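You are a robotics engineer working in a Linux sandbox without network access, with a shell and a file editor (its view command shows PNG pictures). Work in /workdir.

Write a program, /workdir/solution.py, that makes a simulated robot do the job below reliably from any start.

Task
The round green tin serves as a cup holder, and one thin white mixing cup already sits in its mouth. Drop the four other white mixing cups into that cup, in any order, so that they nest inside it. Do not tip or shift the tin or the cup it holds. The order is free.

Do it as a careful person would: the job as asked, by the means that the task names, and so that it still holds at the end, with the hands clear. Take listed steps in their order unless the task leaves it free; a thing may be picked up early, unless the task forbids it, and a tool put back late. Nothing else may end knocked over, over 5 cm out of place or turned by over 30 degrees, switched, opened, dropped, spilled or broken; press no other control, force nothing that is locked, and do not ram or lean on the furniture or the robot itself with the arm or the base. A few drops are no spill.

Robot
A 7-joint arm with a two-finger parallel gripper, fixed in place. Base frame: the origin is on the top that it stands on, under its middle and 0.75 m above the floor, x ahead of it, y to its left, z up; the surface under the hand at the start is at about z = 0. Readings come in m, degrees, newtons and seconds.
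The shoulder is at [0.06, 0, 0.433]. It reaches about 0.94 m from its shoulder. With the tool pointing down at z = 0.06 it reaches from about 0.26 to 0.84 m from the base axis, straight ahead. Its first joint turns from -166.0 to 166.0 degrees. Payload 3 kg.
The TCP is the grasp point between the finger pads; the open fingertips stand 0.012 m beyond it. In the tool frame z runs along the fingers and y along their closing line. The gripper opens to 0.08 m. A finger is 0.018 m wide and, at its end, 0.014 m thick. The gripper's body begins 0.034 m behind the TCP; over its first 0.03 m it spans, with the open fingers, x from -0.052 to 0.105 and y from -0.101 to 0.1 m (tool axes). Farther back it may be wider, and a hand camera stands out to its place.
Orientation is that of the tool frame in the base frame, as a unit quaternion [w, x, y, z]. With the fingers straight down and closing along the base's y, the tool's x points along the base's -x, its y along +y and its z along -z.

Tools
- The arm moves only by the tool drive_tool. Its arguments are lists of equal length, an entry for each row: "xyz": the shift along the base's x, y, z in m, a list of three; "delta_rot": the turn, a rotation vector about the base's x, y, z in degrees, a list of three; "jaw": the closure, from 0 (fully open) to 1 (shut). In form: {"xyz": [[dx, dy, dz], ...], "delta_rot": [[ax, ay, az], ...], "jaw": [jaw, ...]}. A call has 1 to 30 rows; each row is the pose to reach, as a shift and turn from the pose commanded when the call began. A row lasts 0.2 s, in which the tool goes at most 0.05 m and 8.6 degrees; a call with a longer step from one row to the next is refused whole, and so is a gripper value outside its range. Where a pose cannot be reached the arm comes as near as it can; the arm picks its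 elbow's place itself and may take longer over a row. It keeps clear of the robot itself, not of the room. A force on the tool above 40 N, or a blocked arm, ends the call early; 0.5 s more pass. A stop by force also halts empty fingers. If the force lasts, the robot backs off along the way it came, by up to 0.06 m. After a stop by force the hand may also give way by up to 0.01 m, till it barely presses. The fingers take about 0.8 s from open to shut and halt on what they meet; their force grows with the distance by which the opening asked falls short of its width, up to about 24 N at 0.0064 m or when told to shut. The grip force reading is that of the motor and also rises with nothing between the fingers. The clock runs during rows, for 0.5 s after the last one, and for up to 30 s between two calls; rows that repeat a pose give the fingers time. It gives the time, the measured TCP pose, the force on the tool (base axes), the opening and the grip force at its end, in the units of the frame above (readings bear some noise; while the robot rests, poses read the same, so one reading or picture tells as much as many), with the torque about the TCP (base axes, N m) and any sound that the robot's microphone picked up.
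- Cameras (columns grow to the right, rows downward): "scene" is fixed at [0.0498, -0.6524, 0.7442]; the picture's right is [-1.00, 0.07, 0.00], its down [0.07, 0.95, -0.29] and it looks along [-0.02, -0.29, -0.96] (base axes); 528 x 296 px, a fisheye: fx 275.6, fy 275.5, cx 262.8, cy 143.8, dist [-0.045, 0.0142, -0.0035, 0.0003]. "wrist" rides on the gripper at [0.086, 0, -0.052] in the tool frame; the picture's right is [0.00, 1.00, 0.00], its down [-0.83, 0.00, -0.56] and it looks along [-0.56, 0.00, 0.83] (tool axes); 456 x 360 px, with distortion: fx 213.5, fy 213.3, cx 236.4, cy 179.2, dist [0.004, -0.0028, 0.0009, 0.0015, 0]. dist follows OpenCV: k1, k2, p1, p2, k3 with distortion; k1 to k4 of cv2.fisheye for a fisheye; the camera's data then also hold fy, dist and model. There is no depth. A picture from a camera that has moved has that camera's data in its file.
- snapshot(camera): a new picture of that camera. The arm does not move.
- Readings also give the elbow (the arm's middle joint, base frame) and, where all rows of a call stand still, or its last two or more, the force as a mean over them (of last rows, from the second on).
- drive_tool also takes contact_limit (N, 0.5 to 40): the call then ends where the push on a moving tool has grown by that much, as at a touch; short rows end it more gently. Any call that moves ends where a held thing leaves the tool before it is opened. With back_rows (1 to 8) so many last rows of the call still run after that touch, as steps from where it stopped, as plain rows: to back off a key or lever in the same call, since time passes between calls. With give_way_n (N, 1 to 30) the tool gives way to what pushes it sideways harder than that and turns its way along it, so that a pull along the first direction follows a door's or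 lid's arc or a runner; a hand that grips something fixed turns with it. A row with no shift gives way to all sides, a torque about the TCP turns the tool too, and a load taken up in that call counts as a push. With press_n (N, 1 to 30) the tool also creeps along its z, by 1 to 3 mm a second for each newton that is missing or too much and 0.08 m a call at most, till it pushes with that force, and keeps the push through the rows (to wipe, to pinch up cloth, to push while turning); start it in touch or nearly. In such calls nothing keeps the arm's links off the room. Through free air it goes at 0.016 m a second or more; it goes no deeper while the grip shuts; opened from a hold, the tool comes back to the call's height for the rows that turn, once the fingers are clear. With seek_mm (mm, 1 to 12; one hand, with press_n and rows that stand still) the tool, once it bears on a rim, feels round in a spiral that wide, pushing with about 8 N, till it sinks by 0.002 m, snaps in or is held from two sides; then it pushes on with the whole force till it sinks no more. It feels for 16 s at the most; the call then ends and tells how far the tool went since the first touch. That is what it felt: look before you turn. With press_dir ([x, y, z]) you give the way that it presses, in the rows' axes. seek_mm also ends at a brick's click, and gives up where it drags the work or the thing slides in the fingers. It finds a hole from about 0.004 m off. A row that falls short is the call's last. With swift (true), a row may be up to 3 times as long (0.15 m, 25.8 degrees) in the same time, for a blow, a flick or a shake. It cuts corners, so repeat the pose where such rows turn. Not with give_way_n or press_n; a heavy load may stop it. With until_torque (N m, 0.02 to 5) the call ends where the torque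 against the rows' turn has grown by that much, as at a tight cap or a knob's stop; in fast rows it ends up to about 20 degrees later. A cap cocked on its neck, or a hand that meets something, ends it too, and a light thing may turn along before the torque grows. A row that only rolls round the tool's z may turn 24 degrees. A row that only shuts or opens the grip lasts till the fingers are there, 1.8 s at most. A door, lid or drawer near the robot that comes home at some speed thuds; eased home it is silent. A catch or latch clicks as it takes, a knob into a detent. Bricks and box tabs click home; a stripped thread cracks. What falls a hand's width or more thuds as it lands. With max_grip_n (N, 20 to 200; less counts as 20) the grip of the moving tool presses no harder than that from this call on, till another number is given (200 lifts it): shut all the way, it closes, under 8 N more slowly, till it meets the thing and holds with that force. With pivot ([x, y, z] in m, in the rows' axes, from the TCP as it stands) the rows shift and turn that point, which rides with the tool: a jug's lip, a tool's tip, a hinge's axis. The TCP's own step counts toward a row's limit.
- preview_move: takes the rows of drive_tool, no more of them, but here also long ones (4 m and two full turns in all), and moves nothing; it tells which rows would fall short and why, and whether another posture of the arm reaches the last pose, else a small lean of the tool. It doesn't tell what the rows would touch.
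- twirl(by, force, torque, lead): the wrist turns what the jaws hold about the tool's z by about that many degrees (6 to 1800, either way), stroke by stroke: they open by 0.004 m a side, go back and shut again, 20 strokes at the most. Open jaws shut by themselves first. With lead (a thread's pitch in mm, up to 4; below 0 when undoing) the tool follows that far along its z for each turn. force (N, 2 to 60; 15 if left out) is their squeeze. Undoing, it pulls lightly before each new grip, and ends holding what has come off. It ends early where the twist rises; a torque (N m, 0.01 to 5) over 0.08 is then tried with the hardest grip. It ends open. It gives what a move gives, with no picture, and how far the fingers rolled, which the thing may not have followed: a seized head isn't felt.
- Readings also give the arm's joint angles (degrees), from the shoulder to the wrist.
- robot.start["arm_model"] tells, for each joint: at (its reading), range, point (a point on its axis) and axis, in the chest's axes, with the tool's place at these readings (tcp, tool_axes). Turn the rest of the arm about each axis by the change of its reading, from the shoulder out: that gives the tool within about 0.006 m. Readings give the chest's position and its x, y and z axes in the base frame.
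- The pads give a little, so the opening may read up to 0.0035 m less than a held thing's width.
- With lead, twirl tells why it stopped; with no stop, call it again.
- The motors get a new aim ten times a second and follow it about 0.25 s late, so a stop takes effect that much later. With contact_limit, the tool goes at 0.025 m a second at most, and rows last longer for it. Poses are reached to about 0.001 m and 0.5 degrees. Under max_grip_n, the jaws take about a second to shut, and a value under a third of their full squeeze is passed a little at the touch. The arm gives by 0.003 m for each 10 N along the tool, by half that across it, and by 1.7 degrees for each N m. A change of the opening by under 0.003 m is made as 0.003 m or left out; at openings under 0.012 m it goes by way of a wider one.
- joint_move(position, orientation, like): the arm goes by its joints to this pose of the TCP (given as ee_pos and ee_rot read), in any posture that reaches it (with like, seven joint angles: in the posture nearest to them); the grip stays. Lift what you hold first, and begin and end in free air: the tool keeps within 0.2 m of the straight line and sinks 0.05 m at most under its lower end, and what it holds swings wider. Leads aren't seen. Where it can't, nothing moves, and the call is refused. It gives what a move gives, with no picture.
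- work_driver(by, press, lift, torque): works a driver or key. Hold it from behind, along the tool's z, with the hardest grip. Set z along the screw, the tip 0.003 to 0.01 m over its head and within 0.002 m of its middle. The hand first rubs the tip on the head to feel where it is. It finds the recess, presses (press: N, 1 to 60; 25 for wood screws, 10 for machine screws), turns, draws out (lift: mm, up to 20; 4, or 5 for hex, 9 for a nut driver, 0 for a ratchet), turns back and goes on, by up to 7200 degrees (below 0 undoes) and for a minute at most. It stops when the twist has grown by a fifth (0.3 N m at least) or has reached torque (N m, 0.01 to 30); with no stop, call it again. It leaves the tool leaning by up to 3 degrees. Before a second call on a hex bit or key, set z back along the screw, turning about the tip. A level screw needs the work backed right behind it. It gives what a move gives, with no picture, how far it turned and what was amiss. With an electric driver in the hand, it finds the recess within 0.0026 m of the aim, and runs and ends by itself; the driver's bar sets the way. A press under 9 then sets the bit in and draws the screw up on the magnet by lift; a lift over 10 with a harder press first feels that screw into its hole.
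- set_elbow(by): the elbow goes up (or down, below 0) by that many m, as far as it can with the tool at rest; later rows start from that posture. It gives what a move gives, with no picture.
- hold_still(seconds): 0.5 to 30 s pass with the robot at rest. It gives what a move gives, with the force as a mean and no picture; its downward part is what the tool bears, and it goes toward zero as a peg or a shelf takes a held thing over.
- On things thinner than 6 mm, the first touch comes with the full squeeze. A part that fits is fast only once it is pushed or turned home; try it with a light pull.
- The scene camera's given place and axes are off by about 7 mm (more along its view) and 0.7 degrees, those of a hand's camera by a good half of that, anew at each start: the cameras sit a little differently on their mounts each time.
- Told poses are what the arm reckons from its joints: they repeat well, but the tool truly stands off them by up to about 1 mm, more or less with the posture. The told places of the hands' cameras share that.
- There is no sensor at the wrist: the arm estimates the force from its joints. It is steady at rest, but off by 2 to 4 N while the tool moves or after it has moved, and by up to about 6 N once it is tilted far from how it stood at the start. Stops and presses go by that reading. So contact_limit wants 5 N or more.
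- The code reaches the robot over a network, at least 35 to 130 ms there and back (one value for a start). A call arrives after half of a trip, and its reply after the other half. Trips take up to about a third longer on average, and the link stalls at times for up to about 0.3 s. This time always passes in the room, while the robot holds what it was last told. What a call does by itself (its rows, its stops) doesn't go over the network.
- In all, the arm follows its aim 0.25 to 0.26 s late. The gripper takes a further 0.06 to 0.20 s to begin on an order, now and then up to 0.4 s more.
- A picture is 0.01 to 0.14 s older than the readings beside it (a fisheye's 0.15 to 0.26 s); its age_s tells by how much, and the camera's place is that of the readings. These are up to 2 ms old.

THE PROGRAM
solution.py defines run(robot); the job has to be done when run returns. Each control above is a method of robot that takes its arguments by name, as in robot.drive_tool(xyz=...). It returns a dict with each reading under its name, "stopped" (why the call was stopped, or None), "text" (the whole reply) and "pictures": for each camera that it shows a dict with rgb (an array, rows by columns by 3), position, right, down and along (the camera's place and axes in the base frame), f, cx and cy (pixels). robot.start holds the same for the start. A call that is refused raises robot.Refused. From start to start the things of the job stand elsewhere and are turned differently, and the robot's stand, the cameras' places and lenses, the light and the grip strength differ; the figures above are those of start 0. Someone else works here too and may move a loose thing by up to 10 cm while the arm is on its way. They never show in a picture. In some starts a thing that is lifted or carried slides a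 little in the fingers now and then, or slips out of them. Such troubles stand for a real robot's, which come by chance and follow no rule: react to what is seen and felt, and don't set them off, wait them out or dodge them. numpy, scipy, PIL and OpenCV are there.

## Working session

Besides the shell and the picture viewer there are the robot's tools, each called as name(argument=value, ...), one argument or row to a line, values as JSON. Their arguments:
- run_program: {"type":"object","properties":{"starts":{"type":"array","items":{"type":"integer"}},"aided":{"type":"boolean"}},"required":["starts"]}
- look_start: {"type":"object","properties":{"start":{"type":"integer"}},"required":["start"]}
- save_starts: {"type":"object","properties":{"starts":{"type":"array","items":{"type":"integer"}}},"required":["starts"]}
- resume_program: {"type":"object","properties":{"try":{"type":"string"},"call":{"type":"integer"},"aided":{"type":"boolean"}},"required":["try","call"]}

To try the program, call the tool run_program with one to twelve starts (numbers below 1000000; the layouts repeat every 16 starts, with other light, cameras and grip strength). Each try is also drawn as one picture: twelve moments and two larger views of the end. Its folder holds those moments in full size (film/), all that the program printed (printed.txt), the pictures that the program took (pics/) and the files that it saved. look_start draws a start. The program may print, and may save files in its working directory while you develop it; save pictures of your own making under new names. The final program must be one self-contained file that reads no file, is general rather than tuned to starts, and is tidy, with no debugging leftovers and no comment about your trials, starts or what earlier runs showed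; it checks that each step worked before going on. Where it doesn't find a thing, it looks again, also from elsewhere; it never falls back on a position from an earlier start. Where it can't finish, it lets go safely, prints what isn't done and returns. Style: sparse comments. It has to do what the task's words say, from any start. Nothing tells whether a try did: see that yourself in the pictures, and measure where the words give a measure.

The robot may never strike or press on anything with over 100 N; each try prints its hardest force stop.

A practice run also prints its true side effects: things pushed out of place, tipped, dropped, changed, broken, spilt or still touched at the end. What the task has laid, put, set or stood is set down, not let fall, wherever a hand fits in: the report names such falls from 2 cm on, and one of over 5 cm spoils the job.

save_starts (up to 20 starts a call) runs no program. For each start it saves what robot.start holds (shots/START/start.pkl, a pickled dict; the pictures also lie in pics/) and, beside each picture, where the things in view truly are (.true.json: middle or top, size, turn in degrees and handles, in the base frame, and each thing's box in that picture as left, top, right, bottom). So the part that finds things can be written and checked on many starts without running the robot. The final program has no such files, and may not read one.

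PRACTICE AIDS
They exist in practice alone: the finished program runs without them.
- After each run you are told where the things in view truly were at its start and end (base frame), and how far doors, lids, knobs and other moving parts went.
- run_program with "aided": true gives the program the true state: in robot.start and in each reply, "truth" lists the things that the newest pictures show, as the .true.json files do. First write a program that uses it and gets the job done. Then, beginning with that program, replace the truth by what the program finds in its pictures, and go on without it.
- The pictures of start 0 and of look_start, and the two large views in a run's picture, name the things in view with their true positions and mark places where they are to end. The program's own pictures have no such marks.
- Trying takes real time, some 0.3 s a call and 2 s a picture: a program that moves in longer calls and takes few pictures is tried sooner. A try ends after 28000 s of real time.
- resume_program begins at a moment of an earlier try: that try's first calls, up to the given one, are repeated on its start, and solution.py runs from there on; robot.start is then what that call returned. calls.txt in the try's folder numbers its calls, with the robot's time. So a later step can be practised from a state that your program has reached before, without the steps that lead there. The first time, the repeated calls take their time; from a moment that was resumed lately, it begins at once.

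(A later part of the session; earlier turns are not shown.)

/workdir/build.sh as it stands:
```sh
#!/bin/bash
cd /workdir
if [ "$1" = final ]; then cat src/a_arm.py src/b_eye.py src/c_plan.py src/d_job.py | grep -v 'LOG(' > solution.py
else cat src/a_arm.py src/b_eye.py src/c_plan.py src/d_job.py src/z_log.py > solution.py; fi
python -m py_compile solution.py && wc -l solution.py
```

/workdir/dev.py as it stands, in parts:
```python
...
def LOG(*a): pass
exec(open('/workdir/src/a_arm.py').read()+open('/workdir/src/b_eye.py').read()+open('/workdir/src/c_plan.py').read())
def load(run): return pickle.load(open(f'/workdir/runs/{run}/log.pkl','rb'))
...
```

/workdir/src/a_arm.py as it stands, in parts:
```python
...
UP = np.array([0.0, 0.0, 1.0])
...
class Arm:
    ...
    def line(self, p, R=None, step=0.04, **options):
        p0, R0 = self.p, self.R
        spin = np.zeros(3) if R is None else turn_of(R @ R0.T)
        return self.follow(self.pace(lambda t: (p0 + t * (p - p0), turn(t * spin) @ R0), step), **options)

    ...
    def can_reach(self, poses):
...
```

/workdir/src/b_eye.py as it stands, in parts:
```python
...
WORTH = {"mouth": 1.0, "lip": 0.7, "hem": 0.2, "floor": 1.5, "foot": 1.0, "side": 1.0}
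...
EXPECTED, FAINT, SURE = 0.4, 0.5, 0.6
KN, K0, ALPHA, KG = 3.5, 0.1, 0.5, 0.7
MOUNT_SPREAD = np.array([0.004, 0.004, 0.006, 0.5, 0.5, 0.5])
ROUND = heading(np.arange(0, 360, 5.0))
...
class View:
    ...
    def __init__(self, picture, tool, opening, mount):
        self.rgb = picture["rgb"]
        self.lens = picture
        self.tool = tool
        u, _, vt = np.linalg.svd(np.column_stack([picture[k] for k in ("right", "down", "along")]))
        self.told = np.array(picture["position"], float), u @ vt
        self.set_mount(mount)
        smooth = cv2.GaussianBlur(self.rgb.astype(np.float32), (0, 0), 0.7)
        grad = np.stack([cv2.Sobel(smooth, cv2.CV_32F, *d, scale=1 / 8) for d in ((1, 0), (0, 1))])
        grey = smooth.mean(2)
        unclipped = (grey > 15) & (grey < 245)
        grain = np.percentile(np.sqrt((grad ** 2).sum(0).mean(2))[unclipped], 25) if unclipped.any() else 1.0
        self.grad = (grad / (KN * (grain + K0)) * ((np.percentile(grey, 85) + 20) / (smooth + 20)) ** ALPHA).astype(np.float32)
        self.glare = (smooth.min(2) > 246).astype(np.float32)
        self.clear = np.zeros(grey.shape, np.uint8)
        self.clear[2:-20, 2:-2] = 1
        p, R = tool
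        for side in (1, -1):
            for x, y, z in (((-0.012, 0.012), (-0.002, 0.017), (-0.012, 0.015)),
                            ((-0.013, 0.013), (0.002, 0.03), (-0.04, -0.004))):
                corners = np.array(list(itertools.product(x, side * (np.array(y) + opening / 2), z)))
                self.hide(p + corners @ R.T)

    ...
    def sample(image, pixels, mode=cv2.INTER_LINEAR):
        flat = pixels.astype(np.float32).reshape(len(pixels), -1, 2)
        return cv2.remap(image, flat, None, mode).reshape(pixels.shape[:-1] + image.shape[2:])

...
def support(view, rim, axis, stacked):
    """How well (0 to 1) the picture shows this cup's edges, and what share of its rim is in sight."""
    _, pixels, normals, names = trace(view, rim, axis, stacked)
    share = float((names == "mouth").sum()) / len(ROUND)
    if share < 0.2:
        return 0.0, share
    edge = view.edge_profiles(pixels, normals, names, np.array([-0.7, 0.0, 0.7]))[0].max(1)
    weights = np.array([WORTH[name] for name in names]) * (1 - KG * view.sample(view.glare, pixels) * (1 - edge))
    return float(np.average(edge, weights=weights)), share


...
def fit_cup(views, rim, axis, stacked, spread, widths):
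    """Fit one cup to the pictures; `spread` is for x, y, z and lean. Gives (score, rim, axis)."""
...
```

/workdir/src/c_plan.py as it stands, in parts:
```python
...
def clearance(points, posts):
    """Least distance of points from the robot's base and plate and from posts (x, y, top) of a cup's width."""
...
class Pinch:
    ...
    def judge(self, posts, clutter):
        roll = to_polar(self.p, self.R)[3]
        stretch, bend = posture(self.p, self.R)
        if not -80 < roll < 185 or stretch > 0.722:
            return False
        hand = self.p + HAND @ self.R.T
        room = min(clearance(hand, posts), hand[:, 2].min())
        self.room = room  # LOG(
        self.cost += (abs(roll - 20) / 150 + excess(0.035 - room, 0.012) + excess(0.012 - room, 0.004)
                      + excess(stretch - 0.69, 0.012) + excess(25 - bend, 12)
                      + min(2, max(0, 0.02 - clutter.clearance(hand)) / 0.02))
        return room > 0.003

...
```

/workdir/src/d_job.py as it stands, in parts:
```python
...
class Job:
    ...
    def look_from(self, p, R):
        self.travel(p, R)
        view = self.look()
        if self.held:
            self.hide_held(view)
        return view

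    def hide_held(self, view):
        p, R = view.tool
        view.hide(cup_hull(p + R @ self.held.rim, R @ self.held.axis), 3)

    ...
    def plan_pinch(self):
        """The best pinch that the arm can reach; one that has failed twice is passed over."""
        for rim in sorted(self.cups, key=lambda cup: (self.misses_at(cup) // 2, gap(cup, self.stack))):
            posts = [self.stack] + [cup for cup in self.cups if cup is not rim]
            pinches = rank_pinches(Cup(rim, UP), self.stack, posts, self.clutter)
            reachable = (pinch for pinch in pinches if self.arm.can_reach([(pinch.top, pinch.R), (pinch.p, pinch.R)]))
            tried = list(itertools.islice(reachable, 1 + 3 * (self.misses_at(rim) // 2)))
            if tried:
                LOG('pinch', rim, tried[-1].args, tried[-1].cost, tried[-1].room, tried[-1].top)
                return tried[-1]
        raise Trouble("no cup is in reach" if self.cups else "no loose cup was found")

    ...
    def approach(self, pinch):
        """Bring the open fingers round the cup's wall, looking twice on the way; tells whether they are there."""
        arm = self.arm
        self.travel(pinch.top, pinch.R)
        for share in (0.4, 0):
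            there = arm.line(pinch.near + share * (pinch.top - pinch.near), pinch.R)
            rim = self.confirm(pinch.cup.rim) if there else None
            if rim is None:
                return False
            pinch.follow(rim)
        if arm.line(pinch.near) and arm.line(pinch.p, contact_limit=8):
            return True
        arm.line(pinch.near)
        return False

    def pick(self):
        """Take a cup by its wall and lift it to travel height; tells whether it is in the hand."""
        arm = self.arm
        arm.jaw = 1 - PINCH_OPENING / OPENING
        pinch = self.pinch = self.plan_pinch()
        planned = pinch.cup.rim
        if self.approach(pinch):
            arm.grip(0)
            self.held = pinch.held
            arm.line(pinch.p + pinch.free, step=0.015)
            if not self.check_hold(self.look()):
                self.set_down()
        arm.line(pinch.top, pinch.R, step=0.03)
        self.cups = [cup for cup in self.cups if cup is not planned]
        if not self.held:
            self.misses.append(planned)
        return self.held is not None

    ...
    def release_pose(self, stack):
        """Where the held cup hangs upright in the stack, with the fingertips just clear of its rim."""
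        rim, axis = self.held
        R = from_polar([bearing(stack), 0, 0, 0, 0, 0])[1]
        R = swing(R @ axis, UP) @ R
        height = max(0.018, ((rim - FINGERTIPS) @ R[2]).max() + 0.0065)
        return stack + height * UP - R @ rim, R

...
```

```bash
cd /workdir && cp -r src src_old2 && python - <<'E'
import re
def sub(f,a,b):
    s=open(f).read(); assert s.count(a)==1,(f,a,s.count(a)); open(f,'w').write(s.replace(a,b))
B='src/b_eye.py'; C='src/c_plan.py'; D='src/d_job.py'
sub(B,"KN, K0, ALPHA, KG = 3.5, 0.1, 0.5, 0.7\n","")
sub(B,"""        self.grad = (grad / (KN * (grain + K0)) * ((np.percentile(grey, 85) + 20) / (smooth + 20)) ** ALPHA).astype(np.float32)
""","""        shade = np.sqrt((np.percentile(grey, 85) + 20) / (smooth + 20))
        self.grad = (grad * shade / (3.5 * (grain + 0.1))).astype(np.float32)
""")
sub(B,"""    weights = np.array([WORTH[name] for name in names]) * (1 - KG * view.sample(view.glare, pixels) * (1 - edge))
""","""    washed_out = view.sample(view.glare, pixels) * (1 - edge)
    weights = np.array([WORTH[name] for name in names]) * (1 - 0.7 * washed_out)
""")
sub(C,"min(2, max(0, 0.02 - clutter.clearance(hand)) / 0.02))","min(5, max(0, 0.02 - clutter.clearance(hand)) / 0.02))")
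sub(D,"""        self.hide_held(view)
        score, rim, _ = fit_cup([view], self.stack, UP, True, (0.002, 0.002, 0.0005, 0), (2, 1.4, 1, 1))
""","""        self.hide_held(view)
        if support(view, self.stack, UP, True)[1] < 0.35:
            return self.release_pose(self.stack)
        score, rim, _ = fit_cup([view], self.stack, UP, True, (0.002, 0.002, 0.0005, 0), (2, 1.4, 1, 1))
""")
E
grep -n "preview\|pinch\|sight\|held\|drive" runs/023_start29/log.txt | cut -c1-260 | tail -30; ls runs | tail -20; cat runs/023_start39/printed.txt
```

```text
26:preview would fall short: row 3 (row 3: the arm would meet the robot's body; short by 0.037 m and 0.0 degrees; no clear posture reaches the last pose from here; it does with the tool turned by [28.0, -3.0, -9.0] degrees about the base axes)
27:preview would fall short: row 3 (row 3: the arm would meet the robot's body; short by 0.037 m and 0.0 degrees; no clear posture reaches the last pose from here; it does with the tool turned by [28.0, 9.0, 4.0] degrees about the base axes)
28:preview would fall short: row 3 (row 3: the arm would meet the robot's body; short by 0.037 m and 0.0 degrees; no clear posture reaches the last pose from here; it does with the tool turned by [27.0, 10.0, 9.0] degrees about the base axes)
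29:preview would fall short: row 3 (row 3: the arm would meet the robot's body; short by 0.042 m and 0.0 degrees; no clear posture reaches the last pose from here; it does with the tool turned by [29.0, 8.0, 0.0] degrees about the base axes)
30:preview would fall short: row 3 (row 3: the arm would meet the robot's body; short by 0.029 m and 0.0 degrees; no clear posture reaches the last pose from here; it does with the tool turned by [14.0, 1.0, 4.0] degrees about the base axes)
31:preview would fall short: row 3 (row 3: the arm would meet the robot's body; short by 0.042 m and 0.0 degrees; no clear posture reaches the last pose from here; it does with the tool turned by [25.0, 13.0, 10.0] degrees about the base axes)
32:preview would fall short: row 3 (row 3: the arm would meet the robot's body; short by 0.038 m and 0.0 degrees; no clear posture reaches the last pose from here; it does with the tool turned by [23.0, -17.0, -10.0] degrees about the base axes)
33:preview would fall short: row 3 (row 3: the arm would meet the robot's body; short by 0.038 m and 0.0 degrees; no clear posture reaches the last pose from here; it does with the tool turned by [23.0, 16.0, 9.0] degrees about the base axes)
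34:preview would fall short: row 3 (row 3: the arm would meet the robot's body; short by 0.039 m and 0.0 degrees; no clear posture reaches the last pose from here; it does with the tool turned by [23.0, 16.0, 9.0] degrees about the base axes)
35:preview would fall short: row 3 (row 3: the arm would meet the robot's body; short by 0.044 m and 0.0 degrees; no clear posture reaches the last pose from here; it does with the tool turned by [23.0, 17.0, 10.0] degrees about the base axes)
36:preview would fall short: row 3 (row 3: the arm would meet the robot's body; short by 0.044 m and 0.0 degrees; no clear posture reaches the last pose from here; it does with the tool turned by [23.0, 17.0, 10.0] degrees about the base axes)
37:preview would fall short: row 3 (row 3: the arm would meet the robot's body; short by 0.042 m and 0.0 degrees; no clear posture reaches the last pose from here; it does with the tool turned by [29.0, 5.0, -4.0] degrees about the base axes)
38:preview would fall short: row 3 (row 3: the arm would meet the robot's body; short by 0.038 m and 0.0 degrees; no clear posture reaches the last pose from here; it does with the tool turned by [30.0, 2.0, 4.0] degrees about the base axes)
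39:preview would fall short: row 3 (row 3: the arm would meet the robot's body; short by 0.044 m and 0.0 degrees; no clear posture reaches the last pose from here; it does with the tool turned by [26.0, -11.0, -10.0] degrees about the base axes)
40:preview would fall short: row 3 (row 3: the arm would meet the robot's body; short by 0.035 m and 0.0 degrees; no clear posture reaches the last pose from here; it does with the tool turned by [26.0, 15.0, 0.0] degrees about the base axes)
41:preview would fall short: row 3 (row 3: the arm would meet the robot's body; short by 0.03 m and 0.0 degrees; no clear posture reaches the last pose from here; it does with the tool turned by [11.0, 21.0, 18.0] degrees about the base axes)
42:preview would fall short: row 3 (row 3: the arm would meet the robot's body; short by 0.037 m and 0.0 degrees; no clear posture reaches the last pose from here; it does with the tool turned by [28.0, 3.0, 9.0] degrees about the base axes)
43:preview would fall short: row 3 (row 3: the arm would meet the robot's body; short by 0.03 m and 0.0 degrees; no clear posture reaches the last pose from here; it does with the tool turned by [28.0, 9.0, 6.0] degrees about the base axes)
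44:preview would fall short: row 3 (row 3: the arm would meet the robot's body; short by 0.023 m and 0.0 degrees; no clear posture reaches the last pose from here; it does with the tool turned by [20.0, 13.0, 18.0] degrees about the base axes)
45:preview would fall short: row 3 (row 3: the arm would meet the robot's body; short by 0.029 m and 0.0 degrees; no clear posture reaches the last pose from here; it does with the tool turned by [14.0, -1.0, -4.0] degrees about the base axes)
46:preview would fall short: row 3 (row 3: the arm would meet the robot's body; short by 0.023 m and 0.0 degrees; no clear posture reaches the last pose from here; it does with the tool turned by [20.0, 21.0, 6.0] degrees about the base axes)
47:preview would fall short: row 3 (row 3: the arm would meet the robot's body; short by 0.037 m and 0.0 degrees; no clear posture reaches the last pose from here; it does with the tool turned by [27.0, 12.0, -1.0] degrees about the base axes)
48:preview would fall short: row 3 (row 3: the arm would meet the robot's body; short by 0.03 m and 0.0 degrees; no clear posture reaches the last pose from here; it does with the tool turned by [30.0, 0.0, 0.0] degrees about the base axes)
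49:preview would fall short: row 3 (row 3: the arm would meet the robot's body; short by 0.038 m and 0.0 degrees; no clear posture reaches the last pose from here; it does with the tool turned by [26.0, 2.0, -15.0] degrees about the base axes)
50:preview would fall short: row 3 (row 3: the arm would meet the robot's body; short by 0.04 m and 0.0 degrees; no clear posture reaches the last pose from here; it does with the tool turned by [30.0, -3.0, -4.0] degrees about the base axes)
51:preview would fall short: row 3 (row 3: the arm would meet the robot's body; short by 0.047 m and 0.0 degrees; no clear posture reaches the last pose from here; it does with the tool turned by [29.0, -3.0, -6.0] degrees about the base axes)
52:preview would fall short: row 3 (row 3: the arm would meet the robot's body; short by 0.043 m and 0.0 degrees; no clear posture reaches the last pose from here; it does with the tool turned by [24.0, -7.0, -16.0] degrees about the base axes)
53:preview would fall short: row 3 (row 3: the arm would meet the robot's body; short by 0.046 m and 0.0 degrees; no clear posture reaches the last pose from here; it does with the tool turned by [28.0, 0.0, -10.0] degrees about the base axes)
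54:preview would fall short: row 3 (row 3: the arm would meet the robot's body; short by 0.044 m and 0.0 degrees; no clear posture reaches the last pose from here; it does with the tool turned by [18.0, 18.0, 16.0] degrees about the base axes)
55:preview would fall short: row 3 (row 3: the arm would meet the robot's body; short by 0.044 m and 0.0 degrees; no clear posture reaches the last pose from here; it does with the tool turned by [18.0, 18.0, 16.0] degrees about the base axes)
014_start41
014_start42
019_start128
019_start141
019_start153
019_start164
019_start174
019_start176
019_start38
020_start29
020_start32
020_start33
020_start39
021_start34
022_start34
023_start29
023_start32
023_start33
023_start39
024_start29
target (0.16, -0.1) (330, -1, -20, 21) 14.4 0.0065
picked True (45, -1, -20, 0)
Done: all four cups are nested in the tin's cup.
```

```bash
cd /workdir && grep -n "NOW" runs/023_start39/log.txt; awk '/NOW/{f=1} f' runs/023_start39/log.txt | cut -c1-240 | head -70
```

```text
65:NOW
NOW
drive [ 0.3892 -0.0164  0.3095] [ 1.  0. 25.] err [-0.4  0.1 -0.5] 0.9 F [-0.1, -1.3, 1.4] w 0.0798  [-15 -12  12 149   3  68  -3] 83.2
PIC 10 survey [([0.306, 0.029, 0.023], 0), ([0.813, -0.009, 0.023], 0), ([0.348, -0.086, 0.023], 0), ([0.174, -0.099, 0.023], 0), ([0.45, -0.02, 0.117], 0)]
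drive [ 0.5388 -0.024   0.3196] [ 1.  0. 12.] err [-0.6 -0.1 -0.4] 0.8 F [-1.4, -0.5, 1.6] w 0.0798  [-15   3  12 130   0  59   0] 85.3
PIC 11 survey [([0.306, 0.029, 0.023], 0), ([0.813, -0.009, 0.023], 0), ([0.348, -0.086, 0.023], 0), ([0.174, -0.099, 0.023], 0), ([0.45, -0.02, 0.117], 0)]
drive [ 0.7185 -0.0334  0.2595] [1. 0. 0.] err [-0.7 -0.5 -0.5] 0.8 F [-1.3, -0.1, 0.3] w 0.0798  [-12  31  10 102  -6  48   3] 87.5
PIC 12 survey [([0.306, 0.029, 0.023], 0), ([0.813, -0.009, 0.023], 0), ([0.348, -0.086, 0.023], 0), ([0.174, -0.099, 0.023], 0), ([0.45, -0.02, 0.117], 0)]
survey [(0.7666332816237982, array([ 0.1727, -0.0984,  0.046 ])), (0.7322463928378198, array([ 0.3451, -0.0851,  0.046 ])), (0.6679495605050353, array([0.3035, 0.0287, 0.046 ])), (0.6276769710798105, array([ 0.8085, -0.0085,  0.046 ]))]
preview every row is in reach
pinch [ 0.3451 -0.0851  0.046 ] (300, -1, 0, 0) 2.2943 0.0283 [ 0.3649 -0.1194  0.245 ]
drive [ 0.364  -0.1194  0.2451] [52.  9. 12.] err [-0.9  0.   0.1] 0.4 F [-0.1, -1.0, 0.3] w 0.0336  [-31 -11   7 161  15  42 -66] 102.6
drive [ 0.3666 -0.1228  0.1439] [52.  9. 12.] err [-0.6  0.6 -0.6] 0.4 F [-0.2, -0.1, 1.4] w 0.0336  [-34  11  10 159  17  23 -70] 104.2
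PIC 13 confirm [([0.306, 0.029, 0.023], 0), ([0.813, -0.009, 0.023], 0), ([0.348, -0.086, 0.023], 0), ([0.174, -0.099, 0.023], 0), ([0.45, -0.02, 0.117], 0)]
confirm 0.7339 [ 0.3444 -0.0868  0.0471] []
drive [ 0.3673 -0.1279  0.0772] [53.  9. 12.] err [-0.6 -0.3 -0.3] 0.4 F [-0.7, -0.9, -0.2] w 0.0336  [-35  26  10 154  18  13 -73] 106.0
PIC 14 confirm [([0.306, 0.029, 0.023], 0), ([0.813, -0.009, 0.023], 0), ([0.348, -0.086, 0.023], 0), ([0.174, -0.099, 0.023], 0), ([0.45, -0.02, 0.117], 0)]
confirm 0.7261 [ 0.3449 -0.0859  0.0453] []
drive [ 0.3679 -0.1271  0.077 ] [53.  9. 12.] err [-0.6 -0.4 -0.5] 0.4 F [-0.8, -1.1, 0.0] w 0.0336  [-34  26  10 154  18  13 -73] 107.7
drive [ 0.3641 -0.1198  0.0481] [52.  9. 12.] err [-0.7  0.4 -0.3] 0.4 F [-1.3, -1.2, 0.5] w 0.0336  [-35  32  11 153  18   8 -73] 109.7
drive [ 0.3641 -0.1198  0.0486] [52.  9. 12.] err [-0.7  0.4  0.2] 0.8 F [-1.0, -1.0, 2.1] w 0.0014  [-35  32  11 153  18   8 -73] 110.9
drive [ 0.364  -0.1203  0.0597] [52.  9. 12.] err [-0.8 -0.1 -0.7] 0.8 F [-1.1, -0.8, 0.1] w 0.0014  [-35  30  11 154  18   9 -73] 112.2
PIC 15 pick [([0.306, 0.029, 0.023], 0), ([0.813, -0.009, 0.023], 0), ([0.344, -0.086, 0.035], 2), ([0.174, -0.099, 0.023], 0), ([0.45, -0.02, 0.117], 0)]
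held 0.7193 [array([0.0035, 0.0386, 0.0126]), array([ 0.0365,  0.2292, -0.9727])]
drive [ 0.3639 -0.1195  0.2446] [52.  9. 12.] err [-1.  -0.1 -0.4] 0.8 F [-1.2, -1.0, -0.3] w 0.0014  [-34 -11  10 161  15  43 -67] 115.2
drive [ 0.4487 -0.0593  0.2548] [ 6. 13.  3.] err [-0.6  0.6 -0.2] 0.6 F [-0.8, -1.8, -1.9] w 0.0014  [-29  -5  18 154  24  38 -29] 117.3
PIC 16 sight [([0.306, 0.029, 0.023], 0), ([0.813, -0.009, 0.023], 0), ([0.449, -0.02, 0.229], 1), ([0.174, -0.099, 0.023], 0), ([0.45, -0.02, 0.117], 0)]
held 0.6024 [array([0.003 , 0.0385, 0.0135]), array([ 0.0319,  0.2115, -0.9769])]
sight 0.5612 [-0.0017 -0.0008  0.0003]
drive [ 0.4474 -0.0603  0.1958] [ 7. 13.  3.] err [-0.6  0.  -0.3] 0.9 F [-2.1, -0.5, 0.7] w 0.0014  [-29   6  18 154  25  26 -31] 121.8
PIC 17 sight [([0.306, 0.029, 0.023], 0), ([0.813, -0.009, 0.023], 0), ([0.448, -0.021, 0.17], 2), ([0.174, -0.099, 0.023], 0), ([0.45, -0.02, 0.117], 0)]
held 0.6158 [array([0.0029, 0.0383, 0.0122]), array([-0.0059,  0.2393, -0.9709])]
sight 0.7195 [-0.0009 -0.0002  0.0001]
drive [ 0.4472 -0.0594  0.1936] [ 7. 14.  1.] err [-0.7  0.2 -0.2] 0.8 F [-0.8, -0.5, 0.7] w 0.0014  [-29   6  19 155  30  25 -36] 123.6
drive [ 0.4472 -0.0596  0.1607] [ 7. 14.  1.] err [-0.7  0.  -0.1] 0.8 F [-0.7, -0.8, 0.3] w 0.0014  [-29  13  19 154  32  19 -39] 125.8
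drive [ 0.4472 -0.0597  0.1607] [ 7. 14.  1.] err [-0.7 -0.1 -0.1] 0.8 F [-0.8, -0.9, 0.4] w 0.0224  [-29  13  19 154  32  19 -39] 126.8
drive [ 0.4472 -0.0677  0.1943] [ 8. 14.  2.] err [-0.1  0.3 -0.5] 0.8 F [-0.8, -0.4, -0.7] w 0.0224  [-30   6  18 154  30  25 -37] 128.0
drive [ 0.4469 -0.0678  0.2452] [ 8. 14.  2.] err [-0.4  0.2  0.2] 0.8 F [-1.2, -0.9, -1.0] w 0.0224  [-30  -4  17 155  27  34 -34] 129.3
drive [ 0.4377 -0.0199  0.229 ] [11.  0.  0.] err [-0.7  0.6 -0.1] 0.7 F [-2.0, -0.8, -0.2] w 0.0801  [-27  -4  25 160   5  24 -14] 130.7
PIC 18 measure_top [([0.306, 0.029, 0.023], 0), ([0.813, -0.009, 0.023], 0), ([0.45, -0.02, 0.124], 0), ([0.174, -0.099, 0.023], 0), ([0.45, -0.02, 0.118], 0)]
drive [ 0.4579 -0.0548  0.2708] [115.  -0.   0.] err [-0.6  0.1  0.2] 0.5 F [-1.1, 0.2, -0.3] w 0.0801  [ -19   -8   12  155    3   33 -117] 135.2
PIC 19 measure_top [([0.306, 0.029, 0.023], 0), ([0.813, -0.009, 0.023], 0), ([0.45, -0.02, 0.124], 0), ([0.174, -0.099, 0.023], 0), ([0.45, -0.02, 0.118], 0)]
measure (0.6523088896190115, array([ 0.4473, -0.0201,  0.1463]), array([-0.0052, -0.0178,  0.9998]))
rise 0.0063 1.06 [-0.0003 -0.0008  0.0063]
preview every row is in reach
pinch [0.3035 0.0287 0.046 ] (45, 1, 0, 0) 3.4527 0.0283 [0.3615 0.0567 0.245 ]
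drive [0.3747 0.0458 0.2479] [-33.  -7.  11.] err [-1.2 -0.  -0.4] 0.6 F [-0.9, -1.0, 1.6] w 0.0339  [-31 -18  46 163  10  41  28] 145.1
drive [0.3614 0.0571 0.2451] [-55.  -8.  12.] err [-0.1  0.4  0.1] 0.5 F [-1.9, -0.7, 2.2] w 0.0339  [-32 -21  52 164  14  42  49] 146.9
drive [0.3458 0.0598 0.144 ] [-56.  -8.  12.] err [-0.9 -0.1 -0.5] 0.5 F [-2.8, -0.3, 2.5] w 0.0339  [-46  14  51 163 -47  28  95] 148.7
PIC 20 confirm [([0.306, 0.029, 0.023], 0), ([0.813, -0.009, 0.023], 0), ([0.45, -0.02, 0.124], 0), ([0.174, -0.099, 0.023], 0), ([0.45, -0.02, 0.118], 0)]
confirm 0.6805 [0.3037 0.0305 0.0466] []
drive [0.3365 0.064  0.0773] [-58.  -8.  12.] err [-0.5  0.2 -0.2] 0.5 F [-0.3, -0.4, 2.3] w 0.0339  [-31  30  31 156 -73  27 116] 150.4
PIC 21 confirm [([0.306, 0.029, 0.023], 0), ([0.813, -0.009, 0.023], 0), ([0.45, -0.02, 0.124], 0), ([0.174, -0.099, 0.023], 0), ([0.45, -0.02, 0.118], 0)]
confirm 0.6745 [0.3034 0.0302 0.0453] []
drive [0.3366 0.064  0.0771] [-58.  -8.  12.] err [-0.2  0.5 -0.4] 0.5 F [-0.3, -0.5, 2.3] w 0.0339  [-31  30  31 156 -73  27 116] 151.9
drive [0.331  0.0585 0.0485] [-57.  -8.  12.] err [-0.4  0.3  0.1] 0.5 F [-1.7, 0.3, 1.8] w 0.0339  [-13  33  13 153 -75  18 119] 154.0
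drive [0.331  0.0585 0.0485] [-57.  -8.  12.] err [-0.4  0.3  0.1] 0.5 F [-1.9, 0.3, 2.1] w 0.0003  [-13  33  13 153 -75  18 119] 155.2
drive [0.3309 0.0585 0.0598] [-57.  -8.  12.] err [-0.5  0.3 -0.6] 0.5 F [-2.0, 0.2, -0.1] w 0.0003  [-14  30  14 155 -72  18 116] 156.4
PIC 22 pick [([0.305, 0.028, 0.035], 0), ([0.813, -0.009, 0.023], 0), ([0.45, -0.02, 0.124], 0), ([0.174, -0.099, 0.023], 0), ([0.45, -0.02, 0.118], 0)]
held 0.6498 [array([ 0.0002, -0.0383,  0.0128]), array([ 0.0054, -0.2468, -0.9691])]
drive [0.3609 0.0574 0.2451] [-55.  -8.  12.] err [-0.6  0.7  0.1] 0.5 F [-2.1, -0.2, -0.2] w 0.0003  [-21 -17  38 165   5  42  56] 159.4
drive [0.4493 0.021  0.2553] [ -5. -14.   2.] err [-0.5  0.2  0.3] 0.6 F [-2.4, -1.0, 0.8] w 0.0003  [-26  -7  33 156 -18  34  24] 161.9
PIC 23 sight [([0.45, -0.019, 0.23], 1), ([0.813, -0.009, 0.023], 0), ([0.45, -0.02, 0.124], 0), ([0.174, -0.099, 0.023], 0), ([0.45, -0.02, 0.118], 0)]
held 0.7588 [array([ 0.0003, -0.0375,  0.013 ]), array([ 0.023 , -0.2503, -0.9679])]
sight 0.6178 [-0.0007 -0.0004  0.0002]
drive [0.449  0.0201 0.1999] [ -5. -14.   3.] err [-0.7  0.2 -0.7] 0.7 F [-2.9, 0.2, 2.4] w 0.0003  [-28   5  32 154 -36  30  39] 163.5
PIC 24 sight [([0.449, -0.02, 0.175], 1), ([0.813, -0.009, 0.023], 0), ([0.45, -0.02, 0.124], 0), ([0.174, -0.099, 0.023], 0), ([0.45, -0.02, 0.118], 0)]
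held 0.7175 [array([-0.    , -0.0377,  0.0139]), array([ 0.0082, -0.2369, -0.9715])]
sight 0.6679 [-0.0006  0.0004  0.0001]
drive [0.4487 0.0215 0.2022] [ -5. -13.   2.] err [-0.6  0.8  0.3] 0.5 F [-2.6, 0.5, 1.4] w 0.0003  [-28   4  32 154 -35  28  38] 165.4
drive [0.4488 0.0212 0.1686] [ -5. -13.   2.] err [-0.5  0.5 -0.3] 0.5 F [-3.0, -1.0, 1.8] w 0.0003  [-29  12  30 152 -48  27  48] 167.5
```

```bash
cd /workdir && awk '/NOW/{f=1} f' runs/023_start39/log.txt | cut -c1-300 | awk '/^pinch \[ 0.17/{f=1} f' | head -30; sed -n 20,27p runs/023_start29/log.txt | cut -c1-300; cat src/e7.py; cat runs/024_start29/printed.txt
```

```text
pinch [ 0.1727 -0.0984  0.046 ] (315, -1, 20, 7) 6.8869 0.0163 [ 0.2611 -0.1268  0.245 ]
drive [ 0.2606 -0.127   0.245 ] [ 82. -15.  25.] err [-0.5 -0.2  0. ] 0.7 F [-0.9, -0.9, 2.0] w 0.0343  [-37 -17  13 167  -9  57 -67] 185.3
drive [ 0.2334 -0.1259  0.1439] [ 85. -17.  24.] err [-0.5  0.9 -0.3] 0.6 F [-2.6, -0.2, 2.7] w 0.0343  [-42   5  10 169 -28  35 -54] 187.0
PIC 27 confirm [([0.45, -0.02, 0.129], 0), ([0.813, -0.009, 0.023], 0), ([0.45, -0.02, 0.123], 0), ([0.174, -0.099, 0.023], 0), ([0.45, -0.02, 0.118], 0)]
confirm 0.7303 [ 0.1721 -0.0986  0.0465] []
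drive [ 0.2147 -0.1267  0.0767] [ 89. -18.  23.] err [-0.4  0.4 -0.2] 0.6 F [-1.8, 0.2, 0.8] w 0.0343  [-42  23   2 164 -50  25 -37] 188.7
PIC 28 confirm [([0.45, -0.02, 0.129], 0), ([0.813, -0.009, 0.023], 0), ([0.45, -0.02, 0.123], 0), ([0.174, -0.099, 0.023], 0), ([0.45, -0.02, 0.118], 0)]
confirm 0.6737 [ 0.1716 -0.0995  0.0467] []
drive [ 0.2139 -0.1278  0.0769] [ 89. -19.  23.] err [-0.7  0.2 -0. ] 0.6 F [-1.3, 0.6, 0.7] w 0.0343  [-42  23   2 164 -51  24 -37] 190.4
drive [ 0.1993 -0.1272  0.0507] [ 92. -20.  22.] err [-0.8  0.7  0. ] 0.6 F [0.7, -0.4, 1.5] w 0.0343  [-38  30  -4 162 -59  20 -30] 192.5
drive [ 0.1993 -0.1272  0.0506] [ 92. -20.  22.] err [-0.8  0.7 -0.1] 0.6 F [0.5, -0.2, 1.7] w 0.0003  [-38  30  -4 162 -59  20 -30] 193.7
drive [ 0.2298 -0.1277  0.0523] [ 86. -17.  24.] err [-0.3  0.2 -0.4] 0.6 F [-0.3, 0.0, 2.2] w 0.0003  [-40  30   2 159 -52  23 -34] 195.1
PIC 29 pick [([0.45, -0.02, 0.129], 0), ([0.813, -0.009, 0.023], 0), ([0.45, -0.02, 0.123], 0), ([0.196, -0.099, 0.032], 11), ([0.45, -0.02, 0.118], 0)]
held 0.6496 [array([-0.0006,  0.0388,  0.0141]), array([ 0.3495,  0.1744, -0.9206])]
drive [ 0.2605 -0.1261  0.2449] [ 82. -15.  25.] err [-0.6  0.7 -0.1] 0.7 F [-1.2, -0.7, 0.4] w 0.0003  [-40 -18  17 167  -8  57 -68] 198.3
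drive [ 0.4486 -0.0599  0.2549] [ 6.  8. 21.] err [-0.1  0.2 -0.1] 0.3 F [-1.6, -0.6, 0.3] w 0.0003  [-35   3  24 142   7  57 -14] 201.0
PIC 30 sight [([0.45, -0.02, 0.129], 0), ([0.813, -0.009, 0.023], 0), ([0.45, -0.02, 0.123], 0), ([0.448, -0.02, 0.226], 1), ([0.45, -0.02, 0.118], 0)]
held 0.6402 [array([-0.0004,  0.0388,  0.0157]), array([ 0.3528,  0.1616, -0.9216])]
sight 0.6449 [-0.0016 -0.0016 -0.0001]
drive [ 0.4482 -0.0609  0.2107] [ 6.  8. 22.] err [-0.5  0.3  0.3] 0.6 F [-0.5, -1.0, 1.9] w 0.0003  [-38  10  27 142   3  51 -11] 202.8
PIC 31 sight [([0.45, -0.02, 0.129], 0), ([0.813, -0.009, 0.023], 0), ([0.45, -0.02, 0.123], 0), ([0.447, -0.021, 0.181], 2), ([0.45, -0.02, 0.118], 0)]
held 0.6918 [array([-0.0001,  0.0385,  0.0151]), array([ 0.35  ,  0.1736, -0.9205])]
sight 0.5042 [-0.0006  0.0002  0.0001]
drive [ 0.4488 -0.0602  0.2095] [ 6.  8. 21.] err [-0.4 -0.3  0.1] 0.3 F [-0.5, -1.0, 2.0] w 0.0003  [-38  10  27 142   3  50 -11] 204.5
drive [ 0.4485 -0.0593  0.1765] [ 6.  8. 21.] err [-0.7  0.6  0.1] 0.3 F [-0.4, 0.4, 1.6] w 0.0003  [-37  16  25 142   0  46 -10] 206.7
drive [ 0.4485 -0.0593  0.1765] [ 6.  8. 21.] err [-0.7  0.6  0.1] 0.3 F [-0.4, 0.4, 1.6] w 0.022  [-37  16  25 142   0  46 -10] 207.9
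drive [ 0.4607 -0.0667  0.2088] [ 7.  8. 22.] err [-0.5 -0.1  0.2] 0.3 F [-1.9, 1.1, 0.9] w 0.022  [-38  12  26 140   2  51 -11] 209.2
drive [ 0.4605 -0.0667  0.2455] [ 7.  8. 21.] err [-0.7 -0.1  0.5] 0.4 F [-0.1, -0.8, 0.1] w 0.022  [-38   7  26 139   5  56 -13] 210.4
drive [ 0.4375 -0.0207  0.2407] [11.  0. -0.] err [-0.9 -0.2  0.5] 0.8 F [-1.0, -1.1, 0.6] w 0.0794  [-32  -7  31 160   9  26 -17] 212.0
PIC 32 measure_top [([0.45, -0.02, 0.129], 0), ([0.813, -0.009, 0.023], 0), ([0.45, -0.02, 0.123], 0), ([0.45, -0.02, 0.134], 0), ([0.45, -0.02, 0.118], 0)]
survey [(0.7339483926765336, array([ 0.4603, -0.3786,  0.046 ])), (0.7173383667749427, array([ 0.6961, -0.5302,  0.046 ])), (0.7143954986175673, array([ 0.3294, -0.4187,  0.046 ])), (0.6119631363790214, array([ 0.1167, -0.2026,  0.046 ]))]
refined [-0.0014 -0.0005  0.0073 -0.5298 -0.2578  0.4155] [ 0.2979 -0.2672  0.14  ]
preview would fall short: row 3 (row 3: the arm would meet the robot's body; short by 0.038 m and 0.0 degrees; no clear posture reaches the last pose from here; it does with the tool turned by [30.0, 0.0, 0.0] degrees about the base axes)
preview would fall short: row 3 (row 3: the arm would meet the robot's body; short by 0.029 m and 0.0 degrees; no clear posture reaches the last pose from here; it does with the tool turned by [15.0, 0.0, 0.0] degrees about the base axes)
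preview would fall short: row 3 (row 3: the arm would meet the robot's body; short by 0.035 m and 0.0 degrees; no clear posture reaches the last pose from here; it does with the tool turned by [25.0, 11.0, 12.0] degrees about the base axes)
preview would fall short: row 3 (row 3: the arm would meet the robot's body; short by 0.035 m and 0.0 degrees; no clear posture reaches the last pose from here; it does with the tool turned by [16.0, 22.0, 12.0] degrees about the base axes)
preview would fall short: row 3 (row 3: the arm would meet the robot's body; short by 0.037 m and 0.0 degrees; no clear posture reaches the last pose from here; it does with the tool turned by [28.0, -3.0, -9.0] degrees about the base axes)
preview would fall short: row 3 (row 3: the arm would meet the robot's body; short by 0.037 m and 0.0 degrees; no clear posture reaches the last pose from here; it does with the tool turned by [28.0, 9.0, 4.0] degrees about the base axes)

import re
def run(robot):
    arm=Arm(robot); arm.jaw=1-PINCH_OPENING/OPENING; arm.arc(*from_polar([-45,0.36,0.28,0,0,15]))
    for z,roll,lean in((0.048,90,36),(0.048,90,28),(0.048,73,28),(0.085,73,28),(0.048,0,45),(0.048,135,36)):
        row=[]
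        for b in (-105,-90,-75,-60,-45,-30,-15,0):
            P=lambda r,z,f=1:from_polar([-45+(b+45)*f,r,z,roll*f,0,lean*f])
            poses=[P(0.36,0.28,0.5),P(0.36,0.25),P(0.36,z),P(0.05,z)]
            t=robot.preview_move(**arm.rows(poses))['text']; m=re.search(r'row (\d): (.*?); short by ([\d.]+) m',t)
            row.append('ok' if not m else f"{0.05+float(m[3]):.3f}{'' if 'body' in m[2] else '*'}" if m[1]=='4' else 'row'+m[1])
        print(z,roll,lean,*row)
    arm.arc(*from_polar([-60,0.30,0.25,150,0,0])); robot.snapshot(camera='wrist')
    arm.arc(*from_polar([-70,0.28,0.2,0,0,40])); robot.snapshot(camera='wrist')
    arm.arc(*from_polar([-70,0.33,0.12,170,0,20])); robot.snapshot(camera='wrist')
0.048 90 36 0.162 0.155 0.162 0.180 0.158 0.151 0.154 0.155
0.048 90 28 0.169 0.161 0.169 0.186 0.168 0.161 0.162 0.165
0.048 73 28 0.165 0.161 0.173 0.186 0.157 0.159 0.161 0.163
0.085 73 28 0.170 0.166 0.172 0.190 0.163 0.166 0.168 0.169
0.048 0 45 0.147 0.126 0.141 0.143 0.148 0.130 0.132 0.134
0.048 135 36 0.169 0.152 0.152 0.163 0.170 0.157 0.125 0.110
```

```bash
cd /workdir && python - <<'E'
def sub(f,a,b):
    s=open(f).read(); assert s.count(a)==1,(f,a,s.count(a)); open(f,'w').write(s.replace(a,b))
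D='src/d_job.py'
sub(D,"""        for share in (0.4, 0):
            there = arm.line(pinch.near + share * (pinch.top - pinch.near), pinch.R)
""","""        for share, care in ((0.4, {}), (0, {"contact_limit": 10})):
            there = arm.line(pinch.near + share * (pinch.top - pinch.near), pinch.R, **care)
""")
sub(D,"arm.line(pinch.p + pinch.free, step=0.015)\n","arm.line(pinch.p + pinch.free, step=0.015, contact_limit=10)\n")
sub(D,"""            reachable = (pinch for pinch in pinches if self.arm.can_reach([(pinch.top, pinch.R), (pinch.p, pinch.R)]))
""","""            reachable = (pinch for pinch in pinches
                         if self.arm.can_reach([(p, pinch.R) for p in (pinch.top, pinch.near, pinch.p)]))
""")
E
./build.sh
```

```text
1000 solution.py
```

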